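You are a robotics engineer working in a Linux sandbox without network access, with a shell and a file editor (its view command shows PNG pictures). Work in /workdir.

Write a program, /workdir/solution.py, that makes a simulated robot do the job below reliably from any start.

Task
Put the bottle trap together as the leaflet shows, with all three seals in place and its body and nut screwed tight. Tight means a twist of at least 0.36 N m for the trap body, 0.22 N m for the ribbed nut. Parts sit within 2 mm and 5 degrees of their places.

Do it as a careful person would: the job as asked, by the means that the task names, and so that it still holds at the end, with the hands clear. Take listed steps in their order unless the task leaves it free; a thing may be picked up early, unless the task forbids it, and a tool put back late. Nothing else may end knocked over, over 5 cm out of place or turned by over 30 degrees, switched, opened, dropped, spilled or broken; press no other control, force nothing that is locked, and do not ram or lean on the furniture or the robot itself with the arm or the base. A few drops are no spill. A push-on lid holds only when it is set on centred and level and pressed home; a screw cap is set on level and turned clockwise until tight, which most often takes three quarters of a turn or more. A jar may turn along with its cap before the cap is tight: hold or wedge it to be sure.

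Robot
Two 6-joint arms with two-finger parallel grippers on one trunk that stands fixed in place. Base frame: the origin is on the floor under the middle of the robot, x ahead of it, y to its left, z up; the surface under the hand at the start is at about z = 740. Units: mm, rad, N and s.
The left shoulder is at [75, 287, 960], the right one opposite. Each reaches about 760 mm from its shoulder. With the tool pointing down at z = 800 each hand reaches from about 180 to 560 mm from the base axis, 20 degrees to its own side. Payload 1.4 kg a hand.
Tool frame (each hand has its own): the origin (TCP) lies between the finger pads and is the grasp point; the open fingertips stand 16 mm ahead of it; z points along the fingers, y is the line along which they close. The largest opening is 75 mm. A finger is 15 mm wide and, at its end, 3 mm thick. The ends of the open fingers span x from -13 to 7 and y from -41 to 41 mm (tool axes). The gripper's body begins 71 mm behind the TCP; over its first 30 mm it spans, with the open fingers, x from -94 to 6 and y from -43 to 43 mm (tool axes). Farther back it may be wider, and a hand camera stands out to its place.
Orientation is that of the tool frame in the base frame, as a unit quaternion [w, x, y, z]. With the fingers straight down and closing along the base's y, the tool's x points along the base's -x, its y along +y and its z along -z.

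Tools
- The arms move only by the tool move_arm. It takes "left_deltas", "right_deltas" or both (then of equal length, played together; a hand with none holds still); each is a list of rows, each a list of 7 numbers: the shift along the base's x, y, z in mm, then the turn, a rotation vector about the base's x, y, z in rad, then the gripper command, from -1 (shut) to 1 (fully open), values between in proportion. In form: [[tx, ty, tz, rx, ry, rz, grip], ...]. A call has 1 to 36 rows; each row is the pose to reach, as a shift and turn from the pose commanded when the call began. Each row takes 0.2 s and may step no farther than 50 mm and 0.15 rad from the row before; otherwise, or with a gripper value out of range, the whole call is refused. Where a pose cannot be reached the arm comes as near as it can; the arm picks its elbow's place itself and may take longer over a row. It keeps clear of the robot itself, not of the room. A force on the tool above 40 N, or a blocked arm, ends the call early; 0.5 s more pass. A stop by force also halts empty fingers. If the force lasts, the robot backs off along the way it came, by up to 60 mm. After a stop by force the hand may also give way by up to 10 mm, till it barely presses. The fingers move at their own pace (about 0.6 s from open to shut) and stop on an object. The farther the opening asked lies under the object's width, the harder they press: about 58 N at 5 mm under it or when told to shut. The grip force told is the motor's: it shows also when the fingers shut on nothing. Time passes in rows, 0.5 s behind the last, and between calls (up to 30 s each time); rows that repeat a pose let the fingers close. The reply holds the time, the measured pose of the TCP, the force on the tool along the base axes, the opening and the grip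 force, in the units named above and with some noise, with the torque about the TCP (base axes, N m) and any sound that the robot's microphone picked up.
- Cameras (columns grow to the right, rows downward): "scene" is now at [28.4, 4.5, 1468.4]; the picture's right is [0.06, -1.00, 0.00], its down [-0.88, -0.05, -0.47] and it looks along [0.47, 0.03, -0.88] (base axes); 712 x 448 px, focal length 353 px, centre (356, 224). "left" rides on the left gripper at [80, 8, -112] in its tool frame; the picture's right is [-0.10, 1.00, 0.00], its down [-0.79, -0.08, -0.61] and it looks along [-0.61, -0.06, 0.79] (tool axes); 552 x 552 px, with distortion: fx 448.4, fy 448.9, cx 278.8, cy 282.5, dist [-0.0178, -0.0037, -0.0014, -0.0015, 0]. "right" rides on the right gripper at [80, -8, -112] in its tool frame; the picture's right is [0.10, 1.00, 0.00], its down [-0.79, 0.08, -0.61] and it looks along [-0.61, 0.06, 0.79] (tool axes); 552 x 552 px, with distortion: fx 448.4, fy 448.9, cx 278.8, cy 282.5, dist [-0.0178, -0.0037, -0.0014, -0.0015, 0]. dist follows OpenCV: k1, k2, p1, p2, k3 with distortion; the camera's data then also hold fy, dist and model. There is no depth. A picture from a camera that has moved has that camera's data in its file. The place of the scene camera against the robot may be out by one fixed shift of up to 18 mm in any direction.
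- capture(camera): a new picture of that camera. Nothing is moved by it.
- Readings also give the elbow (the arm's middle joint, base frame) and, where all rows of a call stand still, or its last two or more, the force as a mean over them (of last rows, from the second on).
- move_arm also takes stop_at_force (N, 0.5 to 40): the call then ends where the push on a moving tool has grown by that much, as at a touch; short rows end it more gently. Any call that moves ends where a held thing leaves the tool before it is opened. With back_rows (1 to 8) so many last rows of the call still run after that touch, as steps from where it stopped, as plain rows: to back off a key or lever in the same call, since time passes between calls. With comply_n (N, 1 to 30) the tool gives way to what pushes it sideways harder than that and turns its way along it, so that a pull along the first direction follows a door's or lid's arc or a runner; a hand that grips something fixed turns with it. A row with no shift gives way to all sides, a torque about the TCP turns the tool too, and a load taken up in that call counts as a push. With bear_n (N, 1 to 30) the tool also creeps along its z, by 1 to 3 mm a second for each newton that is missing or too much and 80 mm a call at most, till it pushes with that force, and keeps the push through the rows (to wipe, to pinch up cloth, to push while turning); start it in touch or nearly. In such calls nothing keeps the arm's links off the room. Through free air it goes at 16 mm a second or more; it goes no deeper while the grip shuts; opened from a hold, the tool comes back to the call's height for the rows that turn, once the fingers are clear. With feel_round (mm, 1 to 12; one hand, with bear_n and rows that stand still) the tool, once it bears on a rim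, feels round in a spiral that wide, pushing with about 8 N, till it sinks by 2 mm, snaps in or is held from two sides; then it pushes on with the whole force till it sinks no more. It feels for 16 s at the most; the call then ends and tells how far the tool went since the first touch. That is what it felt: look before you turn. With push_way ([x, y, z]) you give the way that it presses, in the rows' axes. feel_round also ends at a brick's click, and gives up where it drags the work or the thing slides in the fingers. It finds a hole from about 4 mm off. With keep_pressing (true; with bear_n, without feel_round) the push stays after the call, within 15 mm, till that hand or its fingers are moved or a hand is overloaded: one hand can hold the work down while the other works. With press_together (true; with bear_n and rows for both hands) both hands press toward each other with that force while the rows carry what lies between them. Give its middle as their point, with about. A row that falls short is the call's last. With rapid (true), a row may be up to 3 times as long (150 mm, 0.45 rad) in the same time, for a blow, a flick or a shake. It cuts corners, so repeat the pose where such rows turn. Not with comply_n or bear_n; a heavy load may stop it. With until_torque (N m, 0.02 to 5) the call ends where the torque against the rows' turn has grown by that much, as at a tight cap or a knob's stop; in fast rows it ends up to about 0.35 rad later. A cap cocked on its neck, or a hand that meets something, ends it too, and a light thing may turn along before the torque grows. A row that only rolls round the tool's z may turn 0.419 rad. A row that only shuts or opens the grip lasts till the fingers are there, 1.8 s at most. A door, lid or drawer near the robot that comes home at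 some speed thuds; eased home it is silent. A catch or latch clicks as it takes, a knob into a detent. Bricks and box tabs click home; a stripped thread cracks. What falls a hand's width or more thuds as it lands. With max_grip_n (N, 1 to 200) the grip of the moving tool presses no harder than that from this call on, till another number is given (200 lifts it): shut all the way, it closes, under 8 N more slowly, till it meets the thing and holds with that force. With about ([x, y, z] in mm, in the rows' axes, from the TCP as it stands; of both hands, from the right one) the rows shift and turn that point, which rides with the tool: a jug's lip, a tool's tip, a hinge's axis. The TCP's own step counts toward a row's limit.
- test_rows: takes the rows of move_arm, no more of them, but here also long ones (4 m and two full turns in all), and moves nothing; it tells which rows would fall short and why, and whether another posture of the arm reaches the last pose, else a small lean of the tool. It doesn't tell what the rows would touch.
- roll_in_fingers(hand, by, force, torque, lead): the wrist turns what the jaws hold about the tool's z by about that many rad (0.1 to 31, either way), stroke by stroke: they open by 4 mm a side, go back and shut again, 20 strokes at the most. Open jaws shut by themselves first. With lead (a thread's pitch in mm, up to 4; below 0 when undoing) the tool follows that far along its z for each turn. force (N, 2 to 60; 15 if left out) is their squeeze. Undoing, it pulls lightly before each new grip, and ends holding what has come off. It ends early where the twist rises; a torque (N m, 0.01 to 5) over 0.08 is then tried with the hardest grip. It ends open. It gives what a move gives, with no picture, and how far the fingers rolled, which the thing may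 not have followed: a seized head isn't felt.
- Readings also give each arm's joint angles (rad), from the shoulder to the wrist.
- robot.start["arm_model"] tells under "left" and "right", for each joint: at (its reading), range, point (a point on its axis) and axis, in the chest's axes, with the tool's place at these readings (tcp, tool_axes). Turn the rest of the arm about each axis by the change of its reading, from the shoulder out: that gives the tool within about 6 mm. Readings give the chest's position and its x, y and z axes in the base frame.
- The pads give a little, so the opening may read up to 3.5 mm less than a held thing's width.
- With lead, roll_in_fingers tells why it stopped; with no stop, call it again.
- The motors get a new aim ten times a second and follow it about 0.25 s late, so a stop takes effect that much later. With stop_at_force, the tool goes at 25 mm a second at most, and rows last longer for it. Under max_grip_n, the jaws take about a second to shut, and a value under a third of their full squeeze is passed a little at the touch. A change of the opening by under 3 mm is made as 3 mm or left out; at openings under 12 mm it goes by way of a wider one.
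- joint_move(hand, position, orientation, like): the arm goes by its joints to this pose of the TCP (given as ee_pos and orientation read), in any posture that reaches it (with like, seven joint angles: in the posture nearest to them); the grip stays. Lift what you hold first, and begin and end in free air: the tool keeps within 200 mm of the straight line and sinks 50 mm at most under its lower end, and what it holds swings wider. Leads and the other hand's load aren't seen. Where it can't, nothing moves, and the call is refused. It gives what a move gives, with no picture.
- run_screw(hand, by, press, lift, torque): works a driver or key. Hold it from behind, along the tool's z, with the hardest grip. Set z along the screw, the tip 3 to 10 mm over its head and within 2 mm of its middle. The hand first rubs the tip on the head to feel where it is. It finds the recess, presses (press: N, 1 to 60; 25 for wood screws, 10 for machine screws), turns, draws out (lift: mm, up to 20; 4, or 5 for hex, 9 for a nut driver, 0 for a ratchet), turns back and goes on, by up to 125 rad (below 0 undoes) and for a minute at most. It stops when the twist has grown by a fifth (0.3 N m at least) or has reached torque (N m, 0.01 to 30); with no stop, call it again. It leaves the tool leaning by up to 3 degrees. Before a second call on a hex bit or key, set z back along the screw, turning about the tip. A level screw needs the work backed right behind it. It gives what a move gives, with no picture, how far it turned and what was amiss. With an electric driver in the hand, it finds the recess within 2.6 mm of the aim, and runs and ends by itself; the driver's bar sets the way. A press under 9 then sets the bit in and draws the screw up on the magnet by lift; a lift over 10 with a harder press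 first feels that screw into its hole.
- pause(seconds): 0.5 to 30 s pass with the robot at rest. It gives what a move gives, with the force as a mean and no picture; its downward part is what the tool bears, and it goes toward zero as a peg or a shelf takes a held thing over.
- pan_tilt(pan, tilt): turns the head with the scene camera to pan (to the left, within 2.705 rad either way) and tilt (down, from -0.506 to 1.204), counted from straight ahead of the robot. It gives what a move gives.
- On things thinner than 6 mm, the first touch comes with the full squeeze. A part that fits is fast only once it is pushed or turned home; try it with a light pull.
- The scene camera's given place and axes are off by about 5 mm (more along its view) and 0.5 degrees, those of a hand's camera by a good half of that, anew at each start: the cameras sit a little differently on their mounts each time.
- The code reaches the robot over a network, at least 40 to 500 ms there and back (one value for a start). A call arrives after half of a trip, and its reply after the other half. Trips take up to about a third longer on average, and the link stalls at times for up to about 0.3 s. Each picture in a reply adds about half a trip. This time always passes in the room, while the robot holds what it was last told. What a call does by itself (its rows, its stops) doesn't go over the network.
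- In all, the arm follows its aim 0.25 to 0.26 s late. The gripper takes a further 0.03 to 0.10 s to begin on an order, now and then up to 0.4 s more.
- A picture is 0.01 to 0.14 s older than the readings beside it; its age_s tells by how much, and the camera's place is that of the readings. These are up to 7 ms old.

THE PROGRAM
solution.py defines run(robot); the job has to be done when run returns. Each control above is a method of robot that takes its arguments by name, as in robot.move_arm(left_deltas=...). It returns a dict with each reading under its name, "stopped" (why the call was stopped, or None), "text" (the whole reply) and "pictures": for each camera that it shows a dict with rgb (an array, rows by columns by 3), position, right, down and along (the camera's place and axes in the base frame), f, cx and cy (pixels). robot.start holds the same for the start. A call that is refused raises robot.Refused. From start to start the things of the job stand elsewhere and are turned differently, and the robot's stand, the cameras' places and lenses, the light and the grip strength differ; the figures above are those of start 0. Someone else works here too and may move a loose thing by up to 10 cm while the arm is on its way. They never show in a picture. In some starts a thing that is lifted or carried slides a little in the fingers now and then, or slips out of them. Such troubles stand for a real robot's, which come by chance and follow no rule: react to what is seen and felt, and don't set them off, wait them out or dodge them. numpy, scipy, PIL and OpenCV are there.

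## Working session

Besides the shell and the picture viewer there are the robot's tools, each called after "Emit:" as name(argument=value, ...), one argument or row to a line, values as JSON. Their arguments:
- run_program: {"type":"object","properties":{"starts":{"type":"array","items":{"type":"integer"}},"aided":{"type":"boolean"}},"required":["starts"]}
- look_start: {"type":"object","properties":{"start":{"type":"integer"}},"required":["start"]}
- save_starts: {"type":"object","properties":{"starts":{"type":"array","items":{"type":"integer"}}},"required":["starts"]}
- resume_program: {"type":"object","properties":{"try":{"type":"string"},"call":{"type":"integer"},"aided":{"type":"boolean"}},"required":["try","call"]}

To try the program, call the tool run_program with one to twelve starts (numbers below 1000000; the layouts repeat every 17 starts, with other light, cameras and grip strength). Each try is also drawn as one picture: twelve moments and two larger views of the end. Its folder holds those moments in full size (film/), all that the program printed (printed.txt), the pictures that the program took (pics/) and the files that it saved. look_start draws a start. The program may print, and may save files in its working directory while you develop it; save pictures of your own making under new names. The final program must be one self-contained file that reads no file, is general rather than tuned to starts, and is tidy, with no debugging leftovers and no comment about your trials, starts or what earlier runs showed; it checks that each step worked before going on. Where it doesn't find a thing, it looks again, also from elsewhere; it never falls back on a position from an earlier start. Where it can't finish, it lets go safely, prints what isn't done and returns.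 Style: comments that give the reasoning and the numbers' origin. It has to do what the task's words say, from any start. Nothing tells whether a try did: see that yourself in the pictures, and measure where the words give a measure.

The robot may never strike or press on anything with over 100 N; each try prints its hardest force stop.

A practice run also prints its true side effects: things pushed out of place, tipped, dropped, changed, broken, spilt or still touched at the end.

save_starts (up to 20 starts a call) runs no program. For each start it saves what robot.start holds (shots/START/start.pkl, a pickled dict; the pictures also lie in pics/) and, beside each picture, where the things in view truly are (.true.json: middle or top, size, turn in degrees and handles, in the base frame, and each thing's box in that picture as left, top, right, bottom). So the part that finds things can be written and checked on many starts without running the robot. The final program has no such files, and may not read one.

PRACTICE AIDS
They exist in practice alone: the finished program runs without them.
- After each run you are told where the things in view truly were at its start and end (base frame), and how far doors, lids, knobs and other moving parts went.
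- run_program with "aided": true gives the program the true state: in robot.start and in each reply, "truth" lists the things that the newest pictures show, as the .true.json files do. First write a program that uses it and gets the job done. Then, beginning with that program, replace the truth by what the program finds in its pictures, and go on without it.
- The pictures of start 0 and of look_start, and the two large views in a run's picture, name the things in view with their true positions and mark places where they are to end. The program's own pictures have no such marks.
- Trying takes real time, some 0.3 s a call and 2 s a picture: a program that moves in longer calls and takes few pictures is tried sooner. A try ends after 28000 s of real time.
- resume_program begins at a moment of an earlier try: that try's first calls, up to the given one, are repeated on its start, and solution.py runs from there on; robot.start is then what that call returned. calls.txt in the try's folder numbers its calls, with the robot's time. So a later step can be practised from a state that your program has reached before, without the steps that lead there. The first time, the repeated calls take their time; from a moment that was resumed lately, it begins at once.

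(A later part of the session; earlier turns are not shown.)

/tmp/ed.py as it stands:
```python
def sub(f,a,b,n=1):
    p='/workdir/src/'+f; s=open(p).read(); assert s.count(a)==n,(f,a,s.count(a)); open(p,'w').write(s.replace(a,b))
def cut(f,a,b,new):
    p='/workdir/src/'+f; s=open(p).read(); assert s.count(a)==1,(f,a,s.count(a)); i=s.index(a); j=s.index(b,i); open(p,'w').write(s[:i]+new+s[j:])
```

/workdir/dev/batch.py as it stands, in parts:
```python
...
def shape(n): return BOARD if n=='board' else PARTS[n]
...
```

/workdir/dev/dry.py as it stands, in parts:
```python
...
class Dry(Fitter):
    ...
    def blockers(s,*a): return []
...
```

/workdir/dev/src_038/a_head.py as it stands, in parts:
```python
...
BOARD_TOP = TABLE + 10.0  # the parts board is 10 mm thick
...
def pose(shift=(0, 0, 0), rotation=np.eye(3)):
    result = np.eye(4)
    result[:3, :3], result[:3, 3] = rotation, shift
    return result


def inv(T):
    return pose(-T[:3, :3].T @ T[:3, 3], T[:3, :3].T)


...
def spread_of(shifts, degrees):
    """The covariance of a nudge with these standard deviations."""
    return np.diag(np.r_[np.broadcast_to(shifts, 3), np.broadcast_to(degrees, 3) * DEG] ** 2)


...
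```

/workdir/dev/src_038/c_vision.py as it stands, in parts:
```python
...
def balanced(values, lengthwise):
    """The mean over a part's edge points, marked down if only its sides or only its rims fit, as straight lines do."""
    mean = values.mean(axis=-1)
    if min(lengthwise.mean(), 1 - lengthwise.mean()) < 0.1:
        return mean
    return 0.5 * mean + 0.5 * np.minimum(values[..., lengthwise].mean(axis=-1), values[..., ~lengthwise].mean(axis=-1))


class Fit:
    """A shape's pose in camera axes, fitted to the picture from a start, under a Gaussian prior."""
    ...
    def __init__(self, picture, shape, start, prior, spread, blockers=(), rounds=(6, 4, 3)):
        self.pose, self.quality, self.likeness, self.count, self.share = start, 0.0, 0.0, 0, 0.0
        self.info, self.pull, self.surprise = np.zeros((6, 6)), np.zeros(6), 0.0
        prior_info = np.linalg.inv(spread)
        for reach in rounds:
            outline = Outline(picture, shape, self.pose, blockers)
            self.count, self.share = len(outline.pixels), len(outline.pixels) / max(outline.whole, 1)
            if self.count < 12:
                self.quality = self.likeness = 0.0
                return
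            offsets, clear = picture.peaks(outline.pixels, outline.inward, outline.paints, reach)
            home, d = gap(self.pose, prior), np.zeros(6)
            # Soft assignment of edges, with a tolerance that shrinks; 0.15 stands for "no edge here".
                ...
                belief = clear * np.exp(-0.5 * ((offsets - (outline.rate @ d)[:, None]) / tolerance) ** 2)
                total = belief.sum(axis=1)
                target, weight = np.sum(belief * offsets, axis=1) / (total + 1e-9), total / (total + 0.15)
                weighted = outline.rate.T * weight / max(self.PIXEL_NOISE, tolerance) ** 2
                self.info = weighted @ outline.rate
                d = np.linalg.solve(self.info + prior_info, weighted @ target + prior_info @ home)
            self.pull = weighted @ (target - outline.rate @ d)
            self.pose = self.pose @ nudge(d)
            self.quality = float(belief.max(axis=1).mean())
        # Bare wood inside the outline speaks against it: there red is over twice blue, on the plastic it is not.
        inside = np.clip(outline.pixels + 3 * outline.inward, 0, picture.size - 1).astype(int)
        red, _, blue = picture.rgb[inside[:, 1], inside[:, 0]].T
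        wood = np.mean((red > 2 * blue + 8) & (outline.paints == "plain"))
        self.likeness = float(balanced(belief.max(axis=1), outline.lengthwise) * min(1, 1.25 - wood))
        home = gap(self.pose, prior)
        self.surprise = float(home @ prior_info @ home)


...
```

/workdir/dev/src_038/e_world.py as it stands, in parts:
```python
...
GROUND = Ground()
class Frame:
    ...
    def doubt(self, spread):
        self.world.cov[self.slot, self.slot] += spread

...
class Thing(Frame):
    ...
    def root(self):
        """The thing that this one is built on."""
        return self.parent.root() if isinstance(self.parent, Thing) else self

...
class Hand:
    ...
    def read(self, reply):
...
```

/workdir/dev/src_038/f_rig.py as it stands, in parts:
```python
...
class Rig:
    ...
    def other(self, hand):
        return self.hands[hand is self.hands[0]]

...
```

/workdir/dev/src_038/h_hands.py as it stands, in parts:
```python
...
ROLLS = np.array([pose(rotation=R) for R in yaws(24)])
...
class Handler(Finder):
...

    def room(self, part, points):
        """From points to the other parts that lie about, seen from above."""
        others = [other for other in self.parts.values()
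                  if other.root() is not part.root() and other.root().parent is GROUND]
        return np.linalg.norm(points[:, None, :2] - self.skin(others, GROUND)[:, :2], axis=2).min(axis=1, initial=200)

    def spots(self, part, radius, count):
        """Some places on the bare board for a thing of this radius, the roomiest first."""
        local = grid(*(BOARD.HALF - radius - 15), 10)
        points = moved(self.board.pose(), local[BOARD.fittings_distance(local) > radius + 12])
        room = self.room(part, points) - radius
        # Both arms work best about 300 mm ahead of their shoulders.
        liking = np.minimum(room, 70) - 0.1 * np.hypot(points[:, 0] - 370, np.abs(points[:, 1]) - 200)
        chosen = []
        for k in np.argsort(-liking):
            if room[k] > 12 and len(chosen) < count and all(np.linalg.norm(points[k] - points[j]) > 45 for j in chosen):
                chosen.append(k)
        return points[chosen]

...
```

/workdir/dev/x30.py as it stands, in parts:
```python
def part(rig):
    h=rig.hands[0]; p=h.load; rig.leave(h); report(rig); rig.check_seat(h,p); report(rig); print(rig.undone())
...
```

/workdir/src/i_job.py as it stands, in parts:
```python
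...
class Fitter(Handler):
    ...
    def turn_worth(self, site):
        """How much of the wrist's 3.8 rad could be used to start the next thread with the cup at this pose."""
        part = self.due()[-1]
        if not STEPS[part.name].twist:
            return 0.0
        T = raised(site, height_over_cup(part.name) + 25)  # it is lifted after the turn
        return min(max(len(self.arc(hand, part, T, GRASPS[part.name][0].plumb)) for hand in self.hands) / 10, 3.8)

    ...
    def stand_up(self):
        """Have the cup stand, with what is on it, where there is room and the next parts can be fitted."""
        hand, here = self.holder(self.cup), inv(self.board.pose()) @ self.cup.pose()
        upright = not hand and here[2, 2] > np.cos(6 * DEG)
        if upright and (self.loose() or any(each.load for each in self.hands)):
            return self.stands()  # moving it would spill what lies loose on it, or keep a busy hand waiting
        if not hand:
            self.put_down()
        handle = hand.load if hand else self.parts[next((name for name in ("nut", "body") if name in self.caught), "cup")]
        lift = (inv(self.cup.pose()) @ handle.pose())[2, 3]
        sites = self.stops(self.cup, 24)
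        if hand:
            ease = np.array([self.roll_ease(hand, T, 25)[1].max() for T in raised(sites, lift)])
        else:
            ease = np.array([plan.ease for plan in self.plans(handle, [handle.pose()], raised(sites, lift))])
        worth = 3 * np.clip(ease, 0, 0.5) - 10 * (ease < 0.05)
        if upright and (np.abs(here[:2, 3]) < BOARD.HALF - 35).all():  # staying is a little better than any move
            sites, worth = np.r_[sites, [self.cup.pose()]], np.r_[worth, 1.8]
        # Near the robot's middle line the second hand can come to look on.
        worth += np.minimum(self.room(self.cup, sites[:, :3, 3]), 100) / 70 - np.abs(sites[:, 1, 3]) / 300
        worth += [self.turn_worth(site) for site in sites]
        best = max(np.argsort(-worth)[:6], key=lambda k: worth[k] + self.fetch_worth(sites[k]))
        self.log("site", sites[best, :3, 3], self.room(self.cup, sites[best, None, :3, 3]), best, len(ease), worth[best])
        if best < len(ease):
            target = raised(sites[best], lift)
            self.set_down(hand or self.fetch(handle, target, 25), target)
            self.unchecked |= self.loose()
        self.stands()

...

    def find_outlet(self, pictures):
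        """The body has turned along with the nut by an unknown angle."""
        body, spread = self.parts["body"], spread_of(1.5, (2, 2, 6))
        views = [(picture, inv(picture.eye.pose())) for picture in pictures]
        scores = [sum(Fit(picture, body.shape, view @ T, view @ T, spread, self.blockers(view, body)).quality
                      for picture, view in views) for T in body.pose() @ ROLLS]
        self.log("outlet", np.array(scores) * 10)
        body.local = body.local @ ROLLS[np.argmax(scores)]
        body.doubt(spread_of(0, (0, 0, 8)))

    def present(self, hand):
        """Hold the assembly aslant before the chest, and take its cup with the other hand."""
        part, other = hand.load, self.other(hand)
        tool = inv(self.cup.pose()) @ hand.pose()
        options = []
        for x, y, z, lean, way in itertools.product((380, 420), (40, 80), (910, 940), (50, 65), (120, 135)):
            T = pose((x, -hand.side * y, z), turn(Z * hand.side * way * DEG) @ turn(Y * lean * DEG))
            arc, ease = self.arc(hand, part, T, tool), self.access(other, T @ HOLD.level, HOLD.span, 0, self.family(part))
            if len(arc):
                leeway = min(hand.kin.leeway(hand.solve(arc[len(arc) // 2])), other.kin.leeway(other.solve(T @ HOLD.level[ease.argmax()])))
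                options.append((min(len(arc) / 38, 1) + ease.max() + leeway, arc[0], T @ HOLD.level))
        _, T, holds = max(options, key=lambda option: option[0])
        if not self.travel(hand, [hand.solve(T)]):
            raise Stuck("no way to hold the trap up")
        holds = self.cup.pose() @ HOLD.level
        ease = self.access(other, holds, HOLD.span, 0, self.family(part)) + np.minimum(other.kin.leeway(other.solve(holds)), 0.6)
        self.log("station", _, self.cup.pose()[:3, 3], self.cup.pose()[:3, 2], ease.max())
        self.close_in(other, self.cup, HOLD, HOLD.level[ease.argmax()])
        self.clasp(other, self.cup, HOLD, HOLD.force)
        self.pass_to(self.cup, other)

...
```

```bash
cd /workdir; cat > /tmp/e1.py <<'E'
exec(open('/tmp/ed.py').read())
sub('c_vision.py',"""        self.info, self.pull, self.surprise = np.zeros((6, 6)), np.zeros(6), 0.0
""","""        self.info, self.pull, self.surprise = np.zeros((6, 6)), np.zeros(6), 0.0
        self.points, self.borne_out = np.zeros((0, 3)), np.zeros(0)  # the shape's edge points, and how well each fits
""")
sub('c_vision.py',"""            self.quality = float(belief.max(axis=1).mean())
""","""            self.points, self.borne_out = outline.rows[:, 0], belief.max(axis=1)
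            self.quality = float(self.borne_out.mean())
""")
sub('c_vision.py',"balanced(belief.max(axis=1), outline.lengthwise)","balanced(self.borne_out, outline.lengthwise)")
cut('i_job.py',"    def find_outlet(self","    def present(",'''    def find_outlet(self, pictures):
        """The body has turned along with the nut by an unknown angle. Each edge point of its outlet counts for an
        angle if it fits better than by chance, which is 0.3, and against it if not; hidden ones say nothing."""
        body, spread, scores = self.parts["body"], spread_of(1.5, (2, 2, 6)), np.zeros(len(ROLLS))
        for picture, k in itertools.product(pictures, range(len(ROLLS))):
            view = inv(picture.eye.pose())
            T = view @ body.pose() @ ROLLS[k]
            fit = Fit(picture, body.shape, T, T, spread, self.blockers(view, body))
            scores[k] += np.sum(fit.borne_out[fit.points[:, 0] > body.shape.radius + 1] - 0.3)
        self.log("outlet", scores.argmax(), np.sort(scores)[-3:])
        body.local = body.local @ ROLLS[scores.argmax()]
        body.doubt(spread_of(0, (0, 0, 8)))

''')
cut('h_hands.py',"    def room(self","    def spots(",'''    def room(self, part, points, over=-np.inf):
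        """From points to the other parts that lie about, seen from above, or only to what of them is over this height."""
        skin = self.skin([other for other in self.parts.values()
                          if other.root() is not part.root() and other.root().parent is GROUND], GROUND)
        return np.linalg.norm(points[:, None, :2] - skin[skin[:, 2] > over, :2], axis=2).min(axis=1, initial=200)

''')
sub('i_job.py',"""        worth += [self.turn_worth(site) for site in sites]
""","""        # The outlet swings round with a thread that is started: 59 mm out, and from 63 mm over the board up.
        worth -= np.clip(59 + 16 - self.room(self.cup, sites[:, :3, 3], BOARD_TOP + 50), 0, 30) / 6
        worth += [self.turn_worth(site) for site in sites]
""")
sub('i_job.py',"""self.room(self.cup, sites[best, None, :3, 3]), best,""","""self.room(self.cup, sites[best, None, :3, 3]), self.room(self.cup, sites[best, None, :3, 3], BOARD_TOP + 50), best,""")
E
python /tmp/e1.py; cat dev/dry.py; (python dev/dry.py 0 1 2 3 4 5 6 7 8 > /tmp/d1.txt 2>&1 &  python dev/dry.py 9 10 11 12 13 14 15 16 > /tmp/d2.txt 2>&1; wait); cat /tmp/d1.txt /tmp/d2.txt | cut -c1-220
```

```text
# dry run: kinematic robot, perfect sensing.  dry.py layout[f] ...
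exec(open('/workdir/dev/rp.py').read())
import json
CP={0:('027_start17',27),2:('027_start19',17),3:('027_start20',31),6:('027_start23',28),7:('027_start24',40),8:('027_start25',11),14:('027_start31',17),15:('027_start32',15),16:('027_start33',24)}
class Bot:
    class Refused(Exception): pass
    def __init__(s,rig):
        s.rig=rig; s.cmd={h.name:h.kin.forward(h.aim)[0] for h in rig.hands}; s.open={h.name:h.opening for h in rig.hands}; s.t=0; s.n=0; s.t0=time.time(); s.truth={}; s.width=0; s.worst=[]
    def reply(s):
        r=dict(stopped=None,text='')
        for h,T in s.cmd.items():
            x,y,z,w=Rotation.from_matrix(T[:3,:3]).as_quat()
            r.update({h+'_ee_pos':T[:3,3],h+'_orientation':[w,x,y,z],h+'_grip_width':s.open[h],h+'_ft_force':[0,0,0],h+'_moment':[0,0,0],h+'_finger_force':0})
        return r
    def move_arm(s,**kw):
        s.n+=1
        for hand in s.rig.hands:
            h=hand.name
            if h+'_deltas' in kw:
                rows=np.array(kw[h+'_deltas']); assert len(rows)<=36
                d=np.diff(np.vstack([np.zeros(7),rows]),axis=0)
                assert np.linalg.norm(d[:,:3],axis=1).max()<=50
                Rs=[np.eye(3)]+[turn(r[3:6]) for r in rows]
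                assert max(np.linalg.norm(turn_of(b@a.T)) for a,b in zip(Rs,Rs[1:]))<.15
                T=s.cmd[h]; s.cmd[h]=pose(T[:3,3]+rows[-1,:3],Rs[-1]@T[:3,:3]); n=len(rows)
                g=37.5*(rows[-1,6]+1); s.open[h]=g if g>0 else s.width if 'max_grip_n' in kw else s.open[h]
                q=hand.kin.inverse(s.cmd[h]); a=s.rig.apart(hand,q)
                if a<10 and not any(x.load is s.rig.cup for x in s.rig.hands) and s.rig.other(hand).load is None or a<-3: say(s.rig,'   !! arms',a)
                if hand.kin.leeway(q)<-.01: say(s.rig,'   !! leeway',hand.kin.leeway(q))
        s.t+=n*.2+1.1
        return s.reply()
    def pause(s,**kw): return s.reply()
class Dry(Fitter):
    def look(s,camera,*things): s.robot.n+=1; return {p:.7 for p in s.parts.values()}
    def picture(s,camera):
        class P: eye=s.eyes[camera]
        return P
    def measure(s,*a,**k): return .7
    def find_outlet(s,p): pass
    def clasp(s,hand,part,grasp,force): s.robot.width=grasp.width; super().clasp(hand,part,grasp,force)
    def seated(s,hand,part):
        s.kk=getattr(s,'kk',0)+1; part.hang(GROUND,0); s.unchecked.discard(part.name)
        if os.environ.get('STROKE') and GRASPS[part.name][0].wall and s.kk%2:
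            a=s.kk*2.4; d=np.array([np.cos(a),np.sin(a),0])
            part.local=s.base(part).pose()@pose((STEPS[part.name].mouths[0]+STEPS[part.name].rest)/2*Z,turn(d*10*DEG)); return False
        s.kk+=s.kk%2; return True
    def blockers(s,*a): return []
    def wind(s,hand,part):
        super().wind(hand,part); s.k=getattr(s,'k',0)+1; return s.k%2==0
    def lower_end(s,part): return super().lower_end(part)[0],1.0*(part.name in('tube','pipe'))
    def watch(s,hand,target,then=(),eye=None):
        q=s.other(hand).q; o=(eye or hand.eye).pose()[:3,3]-target; t0=time.time(); super().watch(hand,target,then,eye); e=s.other(hand).eye.pose()[:3,3]-target
        say(s,'watch','again' if eye else '','%.1fs'%(time.time()-t0),'moved' if np.abs(q-s.other(hand).q).max()>1e-3 else 'STAYED','dist %.0f slant %.0f apart %.0f'%(np.linalg.norm(e),angle_between(e,Z)/DEG,angle_between(e*[1,1,0],o*[1,1,0])/DEG))
class M: quality=.45; pose=np.eye(4)
def match(p,shape,T,*a,**k):
    m=M(); m.pose=T; return m
Hand.FRICTION=np.zeros(6)
def world(k,flip=False):
    if k in CP: rig=offline(*CP[k],cls=Dry)
    else:
        st=pickle.load(open(f'/workdir/shots/{k}/start.pkl','rb'))
        class R: start=st
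        rig=Dry(R); T={}
        for f in glob.glob(f'/workdir/shots/{k}/pics/*.true.json'):
            for t in json.load(open(f))['things']:
                if t['name'] in NAMES: T[NAMES[t['name']]]=t
        for n,t in T.items():
            th=rig.board if n=='board' else rig.parts[n]; P=truepose(n,t)
            if flip and abs(P[2,2])<.5: P=P@pose(rotation=turn(X*np.pi))
            th.reset(GROUND,P,spread_of(1,1)); th.found=True
        rig.leaflet.reset(GROUND,rig.board.pose()@pose((0,235,-10)),spread_of(1,1)); rig.leaflet.found=True
    for h in rig.hands: h.aim=h.q; h.trim=np.zeros(6)
    rig.robot=Bot(rig); return rig
_say=say
QUIET=('close in','clasp','held','looks','align','lower','wind','tight','lifted','set down','carry','clings')
Rig.log=lambda rig,*a: None if a[0] in QUIET else _say(rig,*a)
def dry(rig):
    tr=0
    while rig.undone() and tr<2:
        try: rig.advance()
        except Stuck as e: tr+=1; say(rig,'TROUBLE',e)
    try: rig.finish()
    except Stuck as e: say(rig,'TROUBLE',e)
    say(rig,'END',rig.undone())
if __name__=='__main__':
    for a in sys.argv[1:]:
        print('#### layout',a); dry(world(int(a.rstrip('f')),a.endswith('f')))
#### layout 0
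[0 0/5] site [401.1  65.7 777. ] [86.1] [141.9] 4 13 6.31
[0 0/5] plan cup 1.0 right tilt 0.0
[17 29/6] plan seal 1.0 left tilt 15.0
[28 51/6] watch  0.4s moved dist 290 slant 74 apart 94
[30 51/6] end seal 0.17 0.0
[33 53/6] end seal 0.17 0.0
[36 58/7] plan body 0.83 left tilt 75.0
[46 75/7] watch  0.6s moved dist 255 slant 74 apart 123
[48 75/8] end body 0.07 0.0
[51 77/8] end body 0.07 0.0
[67 117/8] watch  0.4s moved dist 255 slant 74 apart 108
[69 128/9] station 2.44 [419.9 -80.  909.9] [-0.4  0.7  0.6] 1.48
[93 180/9] home body [ 0.   0.  59.5]
[93 180/13] site [350.4  71.  777. ] [101.3] [179.1] 7 18 6.49
[101 192/13] plan tube 1.0 left tilt 15.0
[111 213/14] watch  0.3s moved dist 255 slant 74 apart 89
[113 213/14] end tube 0.21 1.0
[116 214/14] end tube 0.21 1.0
[117 218/14] watch again 0.3s moved dist 255 slant 74 apart 60
[118 218/14] second tube 0.21 1.0 [  42.5 -241.4  111.3]
[121 220/14] end tube 0.21 1.0
[122 224/15] watch again 0.5s moved dist 255 slant 74 apart 60
[123 224/15] second tube 0.21 1.0 [-187.8 -157.6  111.3]
[126 226/15] end tube 0.21 1.0
[127 231/15] watch again 0.2s moved dist 255 slant 74 apart 60
[128 231/15] second tube 0.21 1.0 [  42.5 -241.4  111.2]
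[133 242/16] plan cone 1.0 left tilt 0.0
[144 268/16] watch  0.3s moved dist 290 slant 74 apart 128
[146 268/16] end cone 0.16 0.0
[149 270/16] end cone 0.16 0.0
[153 277/16] plan nut 1.0 right tilt 45.0
[164 300/17] watch  0.3s moved dist 255 slant 74 apart 123
[166 300/17] end nut 0.11 0.0
[169 302/17] end nut 0.11 0.0
[185 342/18] watch  0.6s moved dist 255 slant 74 apart 100
[187 353/18] station 2.44 [419.9 -80.  909.9] [-0.4  0.7  0.6] 1.46
[211 405/18] home nut [ 0.   0.  38.4]
[211 405/24] site [393.   44.8 777. ] [154.9] [200.] 12 19 2.78
[219 421/27] relay pipe -5.92 0.97 left [464.  252.3 765.2] [-0.8  0.6  0. ]
[236 449/28] plan pipe 1.0 left tilt 45.0
[246 468/29] watch  0.4s moved dist 255 slant 62 apart 106
[248 468/29] end pipe 0.14 1.0
[251 470/29] end pipe 0.14 1.0
[252 474/29] watch again 0.3s moved dist 255 slant 62 apart 80
[253 474/29] second pipe 0.14 1.0 [  39.  -221.8  160.7]
[258 483/29] plan washer 1.0 right tilt 30.0
[269 504/30] watch  0.2s moved dist 255 slant 74 apart 85
[271 504/30] end washer 0.12 0.0
[274 506/30] end washer 0.12 0.0
[278 515/30] END []
#### layout 1
[0 0/5] site [386.9 -39.7 777. ] [105.4] [134.5] 2 13 6.6
[0 0/5] plan cup 1.0 right tilt 0.0
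[17 31/6] plan seal 1.0 left tilt 0.0
[28 55/6] watch  0.3s moved dist 255 slant 74 apart 79
[30 55/6] end seal 0.03 0.0
[33 57/6] end seal 0.0 0.0
[36 62/6] plan body 1.0 left tilt 60.0
[46 85/7] watch  0.7s moved dist 255 slant 74 apart 123
[48 85/7] end body 0.06 0.0
[51 87/7] end body 0.0 0.0
[67 128/8] watch  0.4s moved dist 255 slant 50 apart 70
[69 141/9] station 2.67 [420.  80. 910.] [-0.5 -0.8  0.4] 1.58
[93 193/9] home body [ 0.   0.  59.5]
[93 193/13] site [352.9  -3.1 777. ] [105.5] [105.5] 11 16 6.72
[102 209/13] plan tube 0.95 right tilt 15.0
[112 227/14] watch  0.3s moved dist 255 slant 74 apart 89
[114 227/14] end tube 0.04 1.0
[117 229/14] end tube 0.0 1.0
[118 233/14] watch again 0.3s moved dist 255 slant 74 apart 60
[119 233/14] second tube 0.0 1.0 [ 42.6 241.4 111.3]
[122 236/14] end tube 0.0 1.0
[123 240/14] watch again 0.4s moved dist 255 slant 74 apart 60
[124 240/14] second tube 0.0 1.0 [-187.8  157.6  111.3]
[127 241/14] end tube 0.0 1.0
[128 246/15] watch again 0.3s moved dist 290 slant 74 apart 60
[129 246/15] second tube 0.0 1.0 [ 48.4 274.5 120.9]
[134 257/15] plan cone 0.98 right tilt 0.0
[144 273/16] watch  0.2s moved dist 255 slant 74 apart 59
[146 273/16] end cone 0.02 0.0
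[149 275/16] end cone 0.0 0.0
[153 282/16] plan nut 1.0 right tilt 15.0
[164 307/16] watch  0.3s moved dist 290 slant 74 apart 100
[166 307/16] end nut 0.02 0.0
[169 309/16] end nut 0.0 0.0
[185 348/17] watch  0.6s moved dist 255 slant 50 apart 77
[187 361/18] station 2.67 [420.  80. 910.] [-0.5 -0.8  0.4] 1.6
[211 412/18] home nut [ 0.   0.  38.4]
[211 412/21] site [260.2  17.4 777. ] [200.] [200.] 16 19 2.87
[220 428/21] plan pipe 1.0 right tilt 15.0
[230 446/22] watch  0.4s moved dist 255 slant 74 apart 108
[232 446/22] end pipe 0.11 1.0
[235 448/22] end pipe 0.0 1.0
[236 453/25] watch again 2.7s moved dist 290 slant 74 apart 60
[237 453/25] second pipe 0.0 1.0 [ 48.4 274.5 120.9]
[242 462/25] plan washer 1.0 right tilt 15.0
[252 480/26] watch  0.3s moved dist 290 slant 74 apart 99
[254 480/26] end washer 0.07 0.0
[257 482/26] end washer 0.0 0.0
[261 491/26] END []
#### layout 2
[0 0/4] site [286.5 140.8 772.8] [83.3] [98.1] 10 10 6.32
[0 0/4] plan seal 1.0 left tilt 30.0
[10 20/5] watch  0.4s moved dist 255 slant 74 apart 135
[12 20/5] end seal 0.31 0.0
[15 22/5] end seal 0.31 0.0
[18 27/5] plan body 0.88 left tilt 60.0
[29 54/7] watch  0.5s moved dist 255 slant 74 apart 141
[31 54/7] end body 0.18 0.0
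[34 56/7] end body 0.19 0.0
[50 97/8] watch  0.4s moved dist 255 slant 74 apart 85
[52 110/8] station 2.7 [419.8 -80.  909.8] [-0.5  0.8  0.4] 1.52
[76 161/9] home body [ 0.   0.  59.5]
[76 161/14] site [408.6  44.2 777. ] [104.7] [108.3] 1 14 6.58
[85 177/14] plan tube 1.0 left tilt 15.0
[95 195/15] watch  0.2s moved dist 255 slant 74 apart 94
[97 195/15] end tube 0.38 1.0
[100 197/15] end tube 0.38 1.0
[101 201/15] watch again 0.3s moved dist 255 slant 74 apart 60
[102 201/15] second tube 0.38 1.0 [-245.1   -0.   111.3]
[105 203/15] end tube 0.38 1.0
[106 208/15] watch again 0.3s moved dist 255 slant 74 apart 80
[107 208/15] second tube 0.38 1.0 [ -42.6 -241.4  111.3]
[110 210/15] end tube 0.38 1.0
[111 215/16] watch again 0.3s moved dist 255 slant 74 apart 80
[112 215/16] second tube 0.38 1.0 [-245.1   -0.   111.3]
[117 226/16] plan cone 1.0 left tilt 0.0
[128 249/17] watch  0.3s moved dist 255 slant 74 apart 135
[130 249/17] end cone 0.3 0.0
[133 251/17] end cone 0.3 0.0
[137 258/17] plan nut 1.0 left tilt 15.0
[148 283/17] watch  0.3s moved dist 330 slant 74 apart 117
[150 283/17] end nut 0.28 0.0
[153 285/17] end nut 0.28 0.0
[168 321/18] watch  0.5s moved dist 255 slant 74 apart 101
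[170 334/18] station 2.7 [419.8 -80.  909.8] [-0.5  0.8  0.4] 1.48
[194 385/19] home nut [ 0.   0.  38.4]
[194 385/22] site [358.9  49.8 777. ] [116.6] [177.5] 15 20 2.76
[203 401/23] plan pipe 1.0 right tilt 30.0
[214 423/23] watch  0.4s moved dist 255 slant 62 apart 93
[216 423/23] end pipe 0.01 1.0
[219 425/23] end pipe 0.0 1.0
[220 429/24] watch again 0.3s moved dist 255 slant 38 apart 80
[221 429/24] second pipe 0.0 1.0 [ 78.5 136.  241.9]
[226 438/24] plan washer 0.99 right tilt 45.0
[236 456/25] watch  0.2s moved dist 255 slant 62 apart 85
[238 456/25] end washer 0.01 0.0
[241 458/25] end washer 0.0 0.0
[245 467/25] END []
#### layout 3
[0 0/5] site [396.5  59.7 777. ] [96.3] [125.1] 2 17 6.48
[0 0/5] plan cup 1.0 right tilt 0.0
[16 21/6] plan seal 0.99 left tilt 0.0
[27 46/6] watch  0.3s moved dist 255 slant 50 apart 115
[29 46/6] end seal 0.0 0.0
[32 48/6] end seal 0.0 0.0
[35 53/6] plan body 1.0 right tilt 45.0
[46 83/7] watch  0.7s moved dist 255 slant 62 apart 133
[48 83/7] end body 0.25 0.0
[51 85/7] end body 0.25 0.0
[67 127/8] watch  0.4s moved dist 255 slant 74 apart 86
[69 140/9] station 2.47 [380. -80. 940.] [-0.6  0.6  0.4] 1.58
[93 191/9] home body [ 0.   0.  59.5]
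[93 191/14] site [396.6  79.7 777. ] [113.7] [200.] 9 19 6.46
[101 207/17] relay tube -1.0 1.0 left [367.2 259.8 768.3] [ 0.7  0.7 -0. ]
[117 230/17] plan tube 1.0 left tilt 75.0
[127 248/18] watch  0.3s moved dist 255 slant 62 apart 103
[129 248/18] end tube 0.01 1.0
[132 250/18] end tube 0.01 1.0
[133 255/18] watch again 0.3s moved dist 255 slant 62 apart 80
[134 255/18] second tube 0.01 1.0 [ 112.4 -195.1  160.6]
[137 257/18] end tube 0.01 1.0
[138 261/18] watch again 0.3s moved dist 255 slant 74 apart 80
[139 261/18] second tube 0.01 1.0 [-187.9 -157.7  111.2]
[142 263/18] end tube 0.01 1.0
[143 267/19] watch again 0.2s moved dist 255 slant 62 apart 80
[144 267/19] second tube 0.01 1.0 [ 112.4 -195.1  160.6]
[149 278/19] plan cone 0.45 left tilt 30.0
[160 301/20] watch  0.3s moved dist 255 slant 62 apart 101
[162 301/20] end cone 0.01 0.0
[165 302/20] end cone 0.0 0.0
[169 309/20] plan nut 1.0 right tilt 30.0
[180 330/21] watch  0.4s moved dist 255 slant 74 apart 88
[182 330/21] end nut 0.24 0.0
[185 332/21] end nut 0.25 0.0
[201 371/21] watch  0.7s moved dist 255 slant 74 apart 109
[203 383/22] station 2.47 [380. -80. 940.] [-0.6  0.6  0.4] 1.59
[227 434/22] home nut [ 0.   0.  38.4]
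[227 434/27] site [456.7 109.4 777. ] [200.] [200.] 11 20 2.56
[235 446/27] plan pipe 0.94 right tilt 60.0
[246 470/28] watch  0.3s moved dist 255 slant 74 apart 91
[248 470/28] end pipe 0.15 1.0
[251 472/28] end pipe 0.15 1.0
[252 476/28] watch again 0.2s moved dist 255 slant 62 apart 60
[253 476/28] second pipe 0.15 1.0 [ 39.1 221.7 160.7]
[258 485/28] plan washer 1.0 left tilt 30.0
[269 507/29] watch  0.2s moved dist 255 slant 74 apart 82
[271 507/29] end washer 0.01 0.0
[274 509/29] end washer 0.01 0.0
[278 518/29] END []
#### layout 4
[0 0/5] site [475.8 149.4 777. ] [53.9] [127.5] 11 14 5.57
[0 0/5] plan cup 1.0 left tilt 15.0
[16 22/6] plan seal 1.0 left tilt 0.0
[26 44/6] watch  0.2s moved dist 330 slant 62 apart 90
[28 44/6] end seal 0.03 0.0
[31 46/6] end seal 0.0 0.0
[34 51/6] plan body 0.48 left tilt 75.0
[44 71/7] watch  0.4s moved dist 255 slant 74 apart 108
[46 71/7] end body 0.06 0.0
[49 73/7] end body 0.0 0.0
[65 115/8] watch  0.2s moved dist 255 slant 74 apart 102
[66 123/8] station 2.57 [380. -80. 940.] [-0.6  0.6  0.4] 1.55
[90 177/9] home body [ 0.   0.  59.5]
[90 177/14] site [465.2 140.2 776.9] [113.4] [113.4] 2 17 6.26
[98 190/15] plan tube 1.0 left tilt 30.0
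[108 209/15] watch  0.2s moved dist 255 slant 74 apart 98
[110 209/15] end tube 0.05 1.0
[113 211/15] end tube 0.0 1.0
[114 216/16] watch again 0.6s moved dist 255 slant 74 apart 60
[115 216/16] second tube 0.0 1.0 [-230.3  -83.8  111.3]
[118 218/16] end tube 0.0 1.0
[119 225/16] watch again 0.2s moved dist 255 slant 74 apart 80
[120 225/16] second tube 0.0 1.0 [  42.6 -241.4  111.3]
< truncated lines 313-602 >
...0.5 -0.8  0.4] 1.59
[93 198/8] home body [ 0.   0.  59.5]
[93 198/12] site [409.4 -36.2 776.9] [62.7] [155.] 10 14 6.08
[102 214/13] plan tube 1.0 right tilt 30.0
[112 233/13] watch  0.2s moved dist 255 slant 74 apart 94
[114 233/13] end tube 0.08 1.0
[117 235/13] end tube 0.0 1.0
[118 238/13] watch again 0.2s moved dist 255 slant 74 apart 40
[119 238/13] second tube 0.0 1.0 [ 42.6 241.4 111.3]
[122 240/13] end tube 0.0 1.0
[123 245/13] watch again 0.2s moved dist 255 slant 74 apart 60
[124 245/13] second tube 0.0 1.0 [-187.8  157.6  111.3]
[127 246/13] end tube 0.0 1.0
[128 251/14] watch again 0.2s moved dist 255 slant 74 apart 60
[129 251/14] second tube 0.0 1.0 [ 42.6 241.4 111.3]
[134 262/14] plan cone 1.0 right tilt 15.0
[145 283/14] watch  0.2s moved dist 255 slant 74 apart 80
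[147 283/14] end cone 0.05 0.0
[150 285/14] end cone 0.0 0.0
[154 292/15] plan nut 1.0 left tilt 15.0
[165 314/15] watch  0.2s moved dist 255 slant 74 apart 89
[167 314/15] end nut 0.06 0.0
[170 316/15] end nut 0.0 0.0
[186 357/16] watch  0.6s moved dist 255 slant 62 apart 72
[188 370/17] station 2.67 [420.  80. 910.] [-0.5 -0.8  0.4] 1.6
[212 420/17] home nut [ 0.   0.  38.4]
[212 420/21] site [408.  -16.3 776.9] [74.7] [161.8] 14 18 2.51
[221 440/22] plan pipe 1.0 left tilt 30.0
[232 463/22] watch  0.3s moved dist 255 slant 62 apart 86
[234 463/22] end pipe 0.01 1.0
[237 465/22] end pipe 0.0 1.0
[238 469/23] watch again 0.2s moved dist 255 slant 38 apart 80
[239 469/23] second pipe 0.0 1.0 [  78.5 -136.   241.9]
[244 478/23] plan washer 1.0 right tilt 45.0
[255 503/23] watch  0.2s moved dist 255 slant 74 apart 84
[257 503/23] end washer 0.01 0.0
[260 505/23] end washer 0.0 0.0
[264 513/24] END []
#### layout 11
[0 0/4] site [430.5 106.6 777. ] [65.6] [92.2] 6 15 5.88
[0 0/4] plan cup 1.0 left tilt 15.0
[16 22/5] plan seal 1.0 left tilt 0.0
[27 42/5] watch  0.2s moved dist 290 slant 74 apart 151
[29 42/5] end seal 0.02 0.0
[32 43/5] end seal 0.0 0.0
[35 49/6] plan body 0.98 left tilt 75.0
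[46 73/6] watch  0.3s moved dist 255 slant 74 apart 104
[48 73/6] end body 0.03 0.0
[51 75/6] end body 0.0 0.0
[67 116/7] watch  0.3s moved dist 255 slant 74 apart 93
[69 129/7] station 2.67 [420. -80. 910.] [-0.5  0.8  0.4] 1.48
[93 180/7] home body [ 0.   0.  59.5]
[93 180/12] site [412.7 147.6 777. ] [104.2] [176.1] 0 18 6.24
[101 197/12] plan tube 1.0 left tilt 30.0
[111 215/13] watch  0.2s moved dist 255 slant 74 apart 79
[113 215/13] end tube 0.06 1.0
[116 217/13] end tube 0.0 1.0
[117 222/13] watch again 0.1s moved dist 255 slant 74 apart 60
[118 222/13] second tube 0.0 1.0 [ 122.6 -212.3  111.3]
[121 224/13] end tube 0.0 1.0
[122 230/13] watch again 0.2s moved dist 255 slant 74 apart 80
[123 230/13] second tube 0.0 1.0 [-187.8 -157.6  111.3]
[126 232/13] end tube 0.0 1.0
[127 238/13] watch again 0.2s moved dist 255 slant 74 apart 80
[128 238/13] second tube 0.0 1.0 [ 122.6 -212.3  111.3]
[133 249/14] plan cone 1.0 left tilt 0.0
[144 273/14] watch  0.2s moved dist 255 slant 74 apart 79
[146 273/14] end cone 0.03 0.0
[149 275/14] end cone 0.0 0.0
[153 282/14] plan nut 1.0 left tilt 0.0
[164 306/15] watch  0.3s moved dist 255 slant 74 apart 49
[166 306/15] end nut 0.04 0.0
[169 307/15] end nut 0.0 0.0
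[185 347/16] watch  0.4s moved dist 255 slant 74 apart 93
[187 360/16] station 2.67 [420. -80. 910.] [-0.5  0.8  0.4] 1.45
[211 410/17] home nut [ 0.   0.  38.4]
[211 410/20] site [451.  115.6 777. ] [175.8] [200.] 4 21 2.54
[219 423/21] plan pipe 1.0 left tilt 30.0
[230 444/21] watch  0.2s moved dist 255 slant 62 apart 88
[232 444/21] end pipe 0.01 1.0
[235 446/21] end pipe 0.0 1.0
[236 450/21] watch again 0.2s moved dist 255 slant 74 apart 60
[237 450/21] second pipe 0.0 1.0 [-245.1    0.   111.3]
[242 459/22] plan washer 1.0 right tilt 45.0
[253 481/22] watch  0.2s moved dist 255 slant 74 apart 107
[255 481/22] end washer 0.01 0.0
[258 483/22] end washer 0.0 0.0
[262 492/22] END []
#### layout 12
[0 0/5] site [374.8   2.9 777. ] [89.9] [196.9] 4 13 6.57
[0 0/5] plan cup 1.0 left tilt 30.0
[17 24/6] plan seal 1.0 left tilt 0.0
[27 43/6] watch  0.3s moved dist 255 slant 74 apart 80
[29 43/6] end seal 0.02 0.0
[32 45/6] end seal 0.0 0.0
[35 51/6] plan body 1.0 left tilt 60.0
[45 70/7] watch  0.6s moved dist 255 slant 74 apart 123
[47 70/7] end body 0.04 0.0
[50 72/7] end body 0.0 0.0
[66 112/8] watch  0.3s moved dist 255 slant 74 apart 97
[68 123/8] station 2.46 [380. -80. 910.] [-0.6  0.6  0.4] 1.6
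[92 174/9] home body [ 0.   0.  59.5]
[92 174/14] site [374.8   2.9 777. ] [91.6] [196.9] 11 19 6.6
[101 194/14] plan tube 1.0 left tilt 30.0
[111 212/14] watch  0.3s moved dist 255 slant 74 apart 89
[113 212/14] end tube 0.03 1.0
[116 214/14] end tube 0.0 1.0
[117 218/15] watch again 0.6s moved dist 255 slant 74 apart 60
[118 218/15] second tube 0.0 1.0 [  42.6 -241.4  111.3]
[121 220/15] end tube 0.0 1.0
[122 225/16] watch again 0.9s moved dist 255 slant 74 apart 80
[123 225/16] second tube 0.0 1.0 [-230.3  -83.8  111.3]
[126 226/16] end tube 0.0 1.0
[127 231/17] watch again 0.7s moved dist 255 slant 74 apart 80
[128 231/17] second tube 0.0 1.0 [  42.6 -241.4  111.3]
[133 242/17] plan cone 1.0 right tilt 15.0
[144 263/18] watch  0.2s moved dist 255 slant 62 apart 104
[146 263/18] end cone 0.02 0.0
[149 265/18] end cone 0.0 0.0
[153 272/18] plan nut 1.0 right tilt 15.0
[164 293/19] watch  0.3s moved dist 255 slant 74 apart 89
[166 293/19] end nut 0.02 0.0
[169 295/19] end nut 0.0 0.0
[185 334/19] watch  0.5s moved dist 255 slant 74 apart 95
[187 345/20] station 2.46 [380. -80. 910.] [-0.6  0.6  0.4] 1.6
[211 396/20] home nut [ 0.   0.  38.4]
[211 396/24] site [387.6  55.2 777. ] [200.] [200.] 5 18 2.74
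[219 409/25] plan pipe 1.0 right tilt 30.0
[230 432/25] watch  0.3s moved dist 255 slant 62 apart 89
[232 432/25] end pipe 0.08 1.0
[235 434/25] end pipe 0.0 1.0
[236 439/25] watch again 0.3s moved dist 290 slant 50 apart 80
[237 439/25] second pipe 0.0 1.0 [111.1 192.4 227.4]
[242 448/26] plan washer 1.0 right tilt 30.0
[252 468/26] watch  0.2s moved dist 255 slant 74 apart 82
[254 468/26] end washer 0.05 0.0
[257 470/26] end washer 0.0 0.0
[261 478/26] END []
#### layout 13
[0 0/4] site [397. 102. 777.] [81.1] [128.5] 9 9 6.42
[0 0/5] plan seal 1.0 left tilt 0.0
[11 26/5] watch  0.3s moved dist 290 slant 74 apart 141
[13 26/5] end seal 0.07 0.0
[16 28/5] end seal 0.0 0.0
[19 34/6] plan body 0.57 left tilt 60.0
[29 56/6] watch  0.4s moved dist 255 slant 74 apart 76
[31 56/6] end body 0.14 0.0
[34 58/6] end body 0.0 0.0
[50 103/7] watch  0.3s moved dist 255 slant 74 apart 91
[52 116/8] station 2.64 [380. -80. 940.] [-0.5  0.8  0.4] 1.6
[76 167/8] home body [ 0.   0.  59.5]
[76 167/14] site [370.   98.8 777.3] [91.3] [155.5] 10 16 6.27
[84 183/14] plan tube 1.0 left tilt 30.0
[94 202/14] watch  0.3s moved dist 255 slant 74 apart 99
[96 202/14] end tube 0.17 1.0
[99 204/14] end tube 0.0 1.0
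[100 207/14] watch again 0.2s moved dist 255 slant 74 apart 40
[101 207/14] second tube 0.0 1.0 [ 122.6 -212.3  111.3]
[104 210/15] end tube 0.0 1.0
[105 215/15] watch again 0.2s moved dist 255 slant 74 apart 80
[106 215/15] second tube 0.0 1.0 [-187.8 -157.6  111.3]
[109 217/15] end tube 0.0 1.0
[110 223/15] watch again 0.2s moved dist 255 slant 74 apart 80
[111 223/15] second tube 0.0 1.0 [ 122.6 -212.3  111.3]
[116 234/16] plan cone 1.0 left tilt 0.0
[127 258/16] watch  0.3s moved dist 255 slant 74 apart 79
[129 258/16] end cone 0.1 0.0
[132 260/16] end cone 0.0 0.0
[136 267/16] plan nut 1.0 left tilt 0.0
[147 290/17] watch  0.4s moved dist 255 slant 74 apart 66
[149 290/17] end nut 0.11 0.0
[152 292/17] end nut 0.0 0.0
[168 331/18] watch  0.6s moved dist 255 slant 74 apart 107
[170 342/18] station 2.64 [380. -80. 940.] [-0.5  0.8  0.4] 1.6
[194 393/18] home nut [ 0.   0.  38.4]
[194 393/22] site [420.   97.  777.2] [175.6] [185.] 6 20 2.61
[202 410/22] plan pipe 1.0 right tilt 45.0
[213 432/23] watch  0.3s moved dist 255 slant 74 apart 91
[215 432/23] end pipe 0.19 1.0
[218 434/23] end pipe 0.0 1.0
[219 440/23] watch again 0.3s moved dist 255 slant 50 apart 80
[220 440/23] second pipe 0.0 1.0 [ 97.7 169.2 204.9]
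[225 449/23] plan washer 1.0 right tilt 30.0
[235 468/24] watch  0.2s moved dist 255 slant 74 apart 99
[237 468/24] end washer 0.11 0.0
[240 470/24] end washer 0.0 0.0
[244 479/24] END []
#### layout 14
[0 0/6] site [412.1 219.1 777. ] [89.2] [128.3] 1 12 5.84
[0 0/6] plan cup 1.0 left tilt 45.0
[17 29/7] plan seal 1.0 left tilt 15.0
[27 46/8] watch  0.2s moved dist 290 slant 74 apart 80
[29 46/8] end seal 0.0 0.0
[32 48/8] end seal 0.01 0.0
[35 54/8] plan body 0.49 right tilt 90.0
[46 75/9] watch  0.7s moved dist 290 slant 50 apart 88
[48 75/9] end body 0.02 0.0
[51 77/9] end body 0.02 0.0
[67 119/10] watch  0.2s moved dist 255 slant 74 apart 107
[69 132/11] station 2.41 [380. -80. 910.] [-0.6  0.6  0.4] 1.59
[93 183/11] home body [ 0.   0.  59.5]
[93 183/15] site [454.9 161.1 777. ] [196.2] [196.2] 2 15 6.19
[101 196/16] plan tube 1.0 left tilt 30.0
[112 217/17] watch  0.3s moved dist 255 slant 74 apart 99
[114 217/17] end tube 0.0 1.0
[117 219/17] end tube 0.01 1.0
[118 224/17] watch again 0.3s moved dist 255 slant 74 apart 60
[119 224/17] second tube 0.01 1.0 [-230.3  -83.8  111.2]
[122 226/17] end tube 0.01 1.0
[123 233/17] watch again 0.2s moved dist 255 slant 74 apart 80
[124 233/17] second tube 0.01 1.0 [  42.6 -241.4  111.3]
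[127 234/17] end tube 0.01 1.0
[128 241/17] watch again 0.3s moved dist 255 slant 74 apart 80
[129 241/17] second tube 0.01 1.0 [-230.3  -83.8  111.2]
[134 252/18] plan cone 1.0 left tilt 15.0
[145 275/18] watch  0.2s moved dist 255 slant 74 apart 85
[147 275/18] end cone 0.0 0.0
[150 277/18] end cone 0.01 0.0
[154 284/19] plan nut 0.59 left tilt 45.0
[165 307/19] watch  0.2s moved dist 255 slant 74 apart 104
[167 307/19] end nut 0.0 0.0
[170 309/19] end nut 0.01 0.0
[186 351/20] watch  0.4s moved dist 255 slant 74 apart 96
[187 358/21] station 2.41 [380. -80. 910.] [-0.6  0.6  0.4] 1.6
[211 412/21] home nut [ 0.   0.  38.4]
[211 412/24] site [380.9  37.3 777. ] [200.] [200.] 7 18 2.8
[220 428/24] plan pipe 1.0 right tilt 30.0
[231 450/25] watch  0.2s moved dist 255 slant 74 apart 87
[233 450/25] end pipe 0.19 1.0
[236 452/25] end pipe 0.19 1.0
[237 457/25] watch again 0.2s moved dist 255 slant 38 apart 80
[238 457/25] second pipe 0.19 1.0 [ 78.5 136.  242. ]
[243 466/25] plan washer 1.0 right tilt 30.0
[253 484/26] watch  0.3s moved dist 255 slant 74 apart 80
[255 484/26] end washer 0.15 0.0
[258 486/26] end washer 0.15 0.0
[262 495/26] END []
#### layout 15
[0 0/5] site [ 421.1 -153.7  777. ] [105.3] [185.8] 0 10 6.22
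[0 0/5] plan cup 1.0 left tilt 30.0
[16 22/5] plan seal 0.99 left tilt 30.0
[26 40/6] watch  0.4s moved dist 290 slant 74 apart 126
[28 40/6] end seal 0.03 0.0
[31 42/6] end seal 0.03 0.0
[34 47/6] plan body 1.0 left tilt 75.0
[44 64/8] watch  0.7s moved dist 255 slant 74 apart 103
[46 64/8] end body 0.01 0.0
[49 66/8] end body 0.01 0.0
[65 107/8] watch  0.6s moved dist 255 slant 62 apart 89
[68 122/9] station 2.67 [420.  80. 910.] [-0.5 -0.8  0.4] 1.6
[92 173/10] home body [ 0.   0.  59.5]
[92 173/15] site [308.9  34.8 777. ] [76.3] [76.3] 8 13 6.27
[101 193/16] plan tube 1.0 right tilt 30.0
[111 210/16] watch  0.3s moved dist 255 slant 74 apart 84
[113 210/16] end tube 0.06 1.0
[116 212/16] end tube 0.05 1.0
[117 217/17] watch again 0.6s moved dist 255 slant 74 apart 80
[118 217/17] second tube 0.05 1.0 [ 42.5 241.4 111.3]
[121 219/17] end tube 0.05 1.0
[122 224/17] watch again 0.4s moved dist 255 slant 74 apart 80
[123 224/17] second tube 0.05 1.0 [-230.3   83.9  111.3]
[126 225/17] end tube 0.05 1.0
[127 230/18] watch again 0.3s moved dist 255 slant 74 apart 80
[128 230/18] second tube 0.05 1.0 [ 42.5 241.4 111.3]
[133 241/18] plan cone 1.0 left tilt 0.0
[144 264/19] watch  0.2s moved dist 255 slant 74 apart 73
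[146 264/19] end cone 0.04 0.0
[149 266/19] end cone 0.04 0.0
[153 273/19] plan nut 1.0 left tilt 0.0
[164 293/19] watch  0.2s moved dist 255 slant 74 apart 60
[166 293/19] end nut 0.04 0.0
[169 295/19] end nut 0.04 0.0
[185 332/20] watch  0.6s moved dist 255 slant 74 apart 92
[187 344/21] station 2.45 [380. -80. 910.] [-0.6  0.6  0.4] 1.6
[211 394/21] home nut [ 0.   0.  38.4]
[211 394/25] site [362.1  10.6 777. ] [116.4] [116.4] 13 18 2.89
[220 410/26] plan pipe 1.0 left tilt 15.0
[230 427/26] watch  0.3s moved dist 255 slant 74 apart 90
[232 427/26] end pipe 0.05 1.0
[235 429/26] end pipe 0.05 1.0
[236 434/26] watch again 0.2s moved dist 255 slant 74 apart 60
[237 434/26] second pipe 0.05 1.0 [  42.5 -241.4  111.3]
[242 444/27] plan washer 1.0 right tilt 30.0
[253 465/27] watch  0.2s moved dist 255 slant 74 apart 81
[255 465/27] end washer 0.05 0.0
[258 466/27] end washer 0.04 0.0
[262 475/28] END []
#### layout 16
[0 0/5] site [371.9  16.6 777. ] [99.] [132.5] 1 13 6.66
[0 0/5] plan cup 1.0 left tilt 15.0
[16 22/6] plan seal 1.0 left tilt 0.0
[26 37/6] watch  0.3s moved dist 255 slant 50 apart 114
[28 37/6] end seal 0.03 0.0
[31 39/6] end seal 0.04 0.0
[34 45/6] plan body 0.77 left tilt 45.0
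[45 70/7] watch  0.7s moved dist 255 slant 62 apart 110
[47 70/7] end body 0.03 0.0
[50 72/7] end body 0.04 0.0
[66 109/8] watch  0.3s moved dist 255 slant 74 apart 99
[68 121/8] station 2.45 [380.  -80.  910.1] [-0.6  0.6  0.4] 1.6
[92 171/8] home body [ 0.   0.  59.5]
[92 171/13] site [372.   26.6 777. ] [109.] [135.8] 9 17 6.64
[101 191/13] plan tube 1.0 right tilt 60.0
[112 215/14] watch  0.3s moved dist 255 slant 62 apart 103
[114 215/14] end tube 0.2 1.0
[117 217/14] end tube 0.2 1.0
[118 221/14] watch again 0.2s moved dist 255 slant 38 apart 80
[119 221/14] second tube 0.2 1.0 [ 78.5 136.  242. ]
[122 223/14] end tube 0.21 1.0
[123 228/14] watch again 0.2s moved dist 255 slant 62 apart 80
[124 228/14] second tube 0.21 1.0 [-172.5  144.7  160.7]
[127 229/14] end tube 0.21 1.0
[128 234/14] watch again 0.2s moved dist 255 slant 62 apart 60
[129 234/14] second tube 0.21 1.0 [ 39.1 221.7 160.8]
[134 245/15] plan cone 1.0 right tilt 15.0
[145 269/15] watch  0.2s moved dist 255 slant 38 apart 90
[147 269/15] end cone 0.28 0.0
[150 271/15] end cone 0.29 0.0
[154 278/15] plan nut 0.56 right tilt 45.0
[164 298/16] watch  0.3s moved dist 255 slant 62 apart 104
[166 298/16] end nut 0.2 0.0
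[169 299/16] end nut 0.21 0.0
[185 337/16] watch  0.7s moved dist 255 slant 74 apart 98
[187 349/17] station 2.45 [380.  -80.  910.1] [-0.6  0.6  0.4] 1.6
[211 400/18] home nut [ 0.   0.  38.4]
[211 400/22] site [372.   26.6 777. ] [135.8] [135.8] 13 19 2.84
[220 420/22] plan pipe 1.0 right tilt 15.0
[231 443/23] watch  0.3s moved dist 255 slant 62 apart 92
[233 443/23] end pipe 0.33 1.0
[236 445/23] end pipe 0.34 1.0
[237 449/23] watch again 0.3s moved dist 255 slant 38 apart 80
[238 449/23] second pipe 0.34 1.0 [ 78.5 136.  242. ]
[243 458/24] plan washer 0.96 right tilt 30.0
[253 476/24] watch  0.3s moved dist 255 slant 62 apart 98
[255 476/24] end washer 0.25 0.0
[258 478/24] end washer 0.26 0.0
[262 487/25] END []
```

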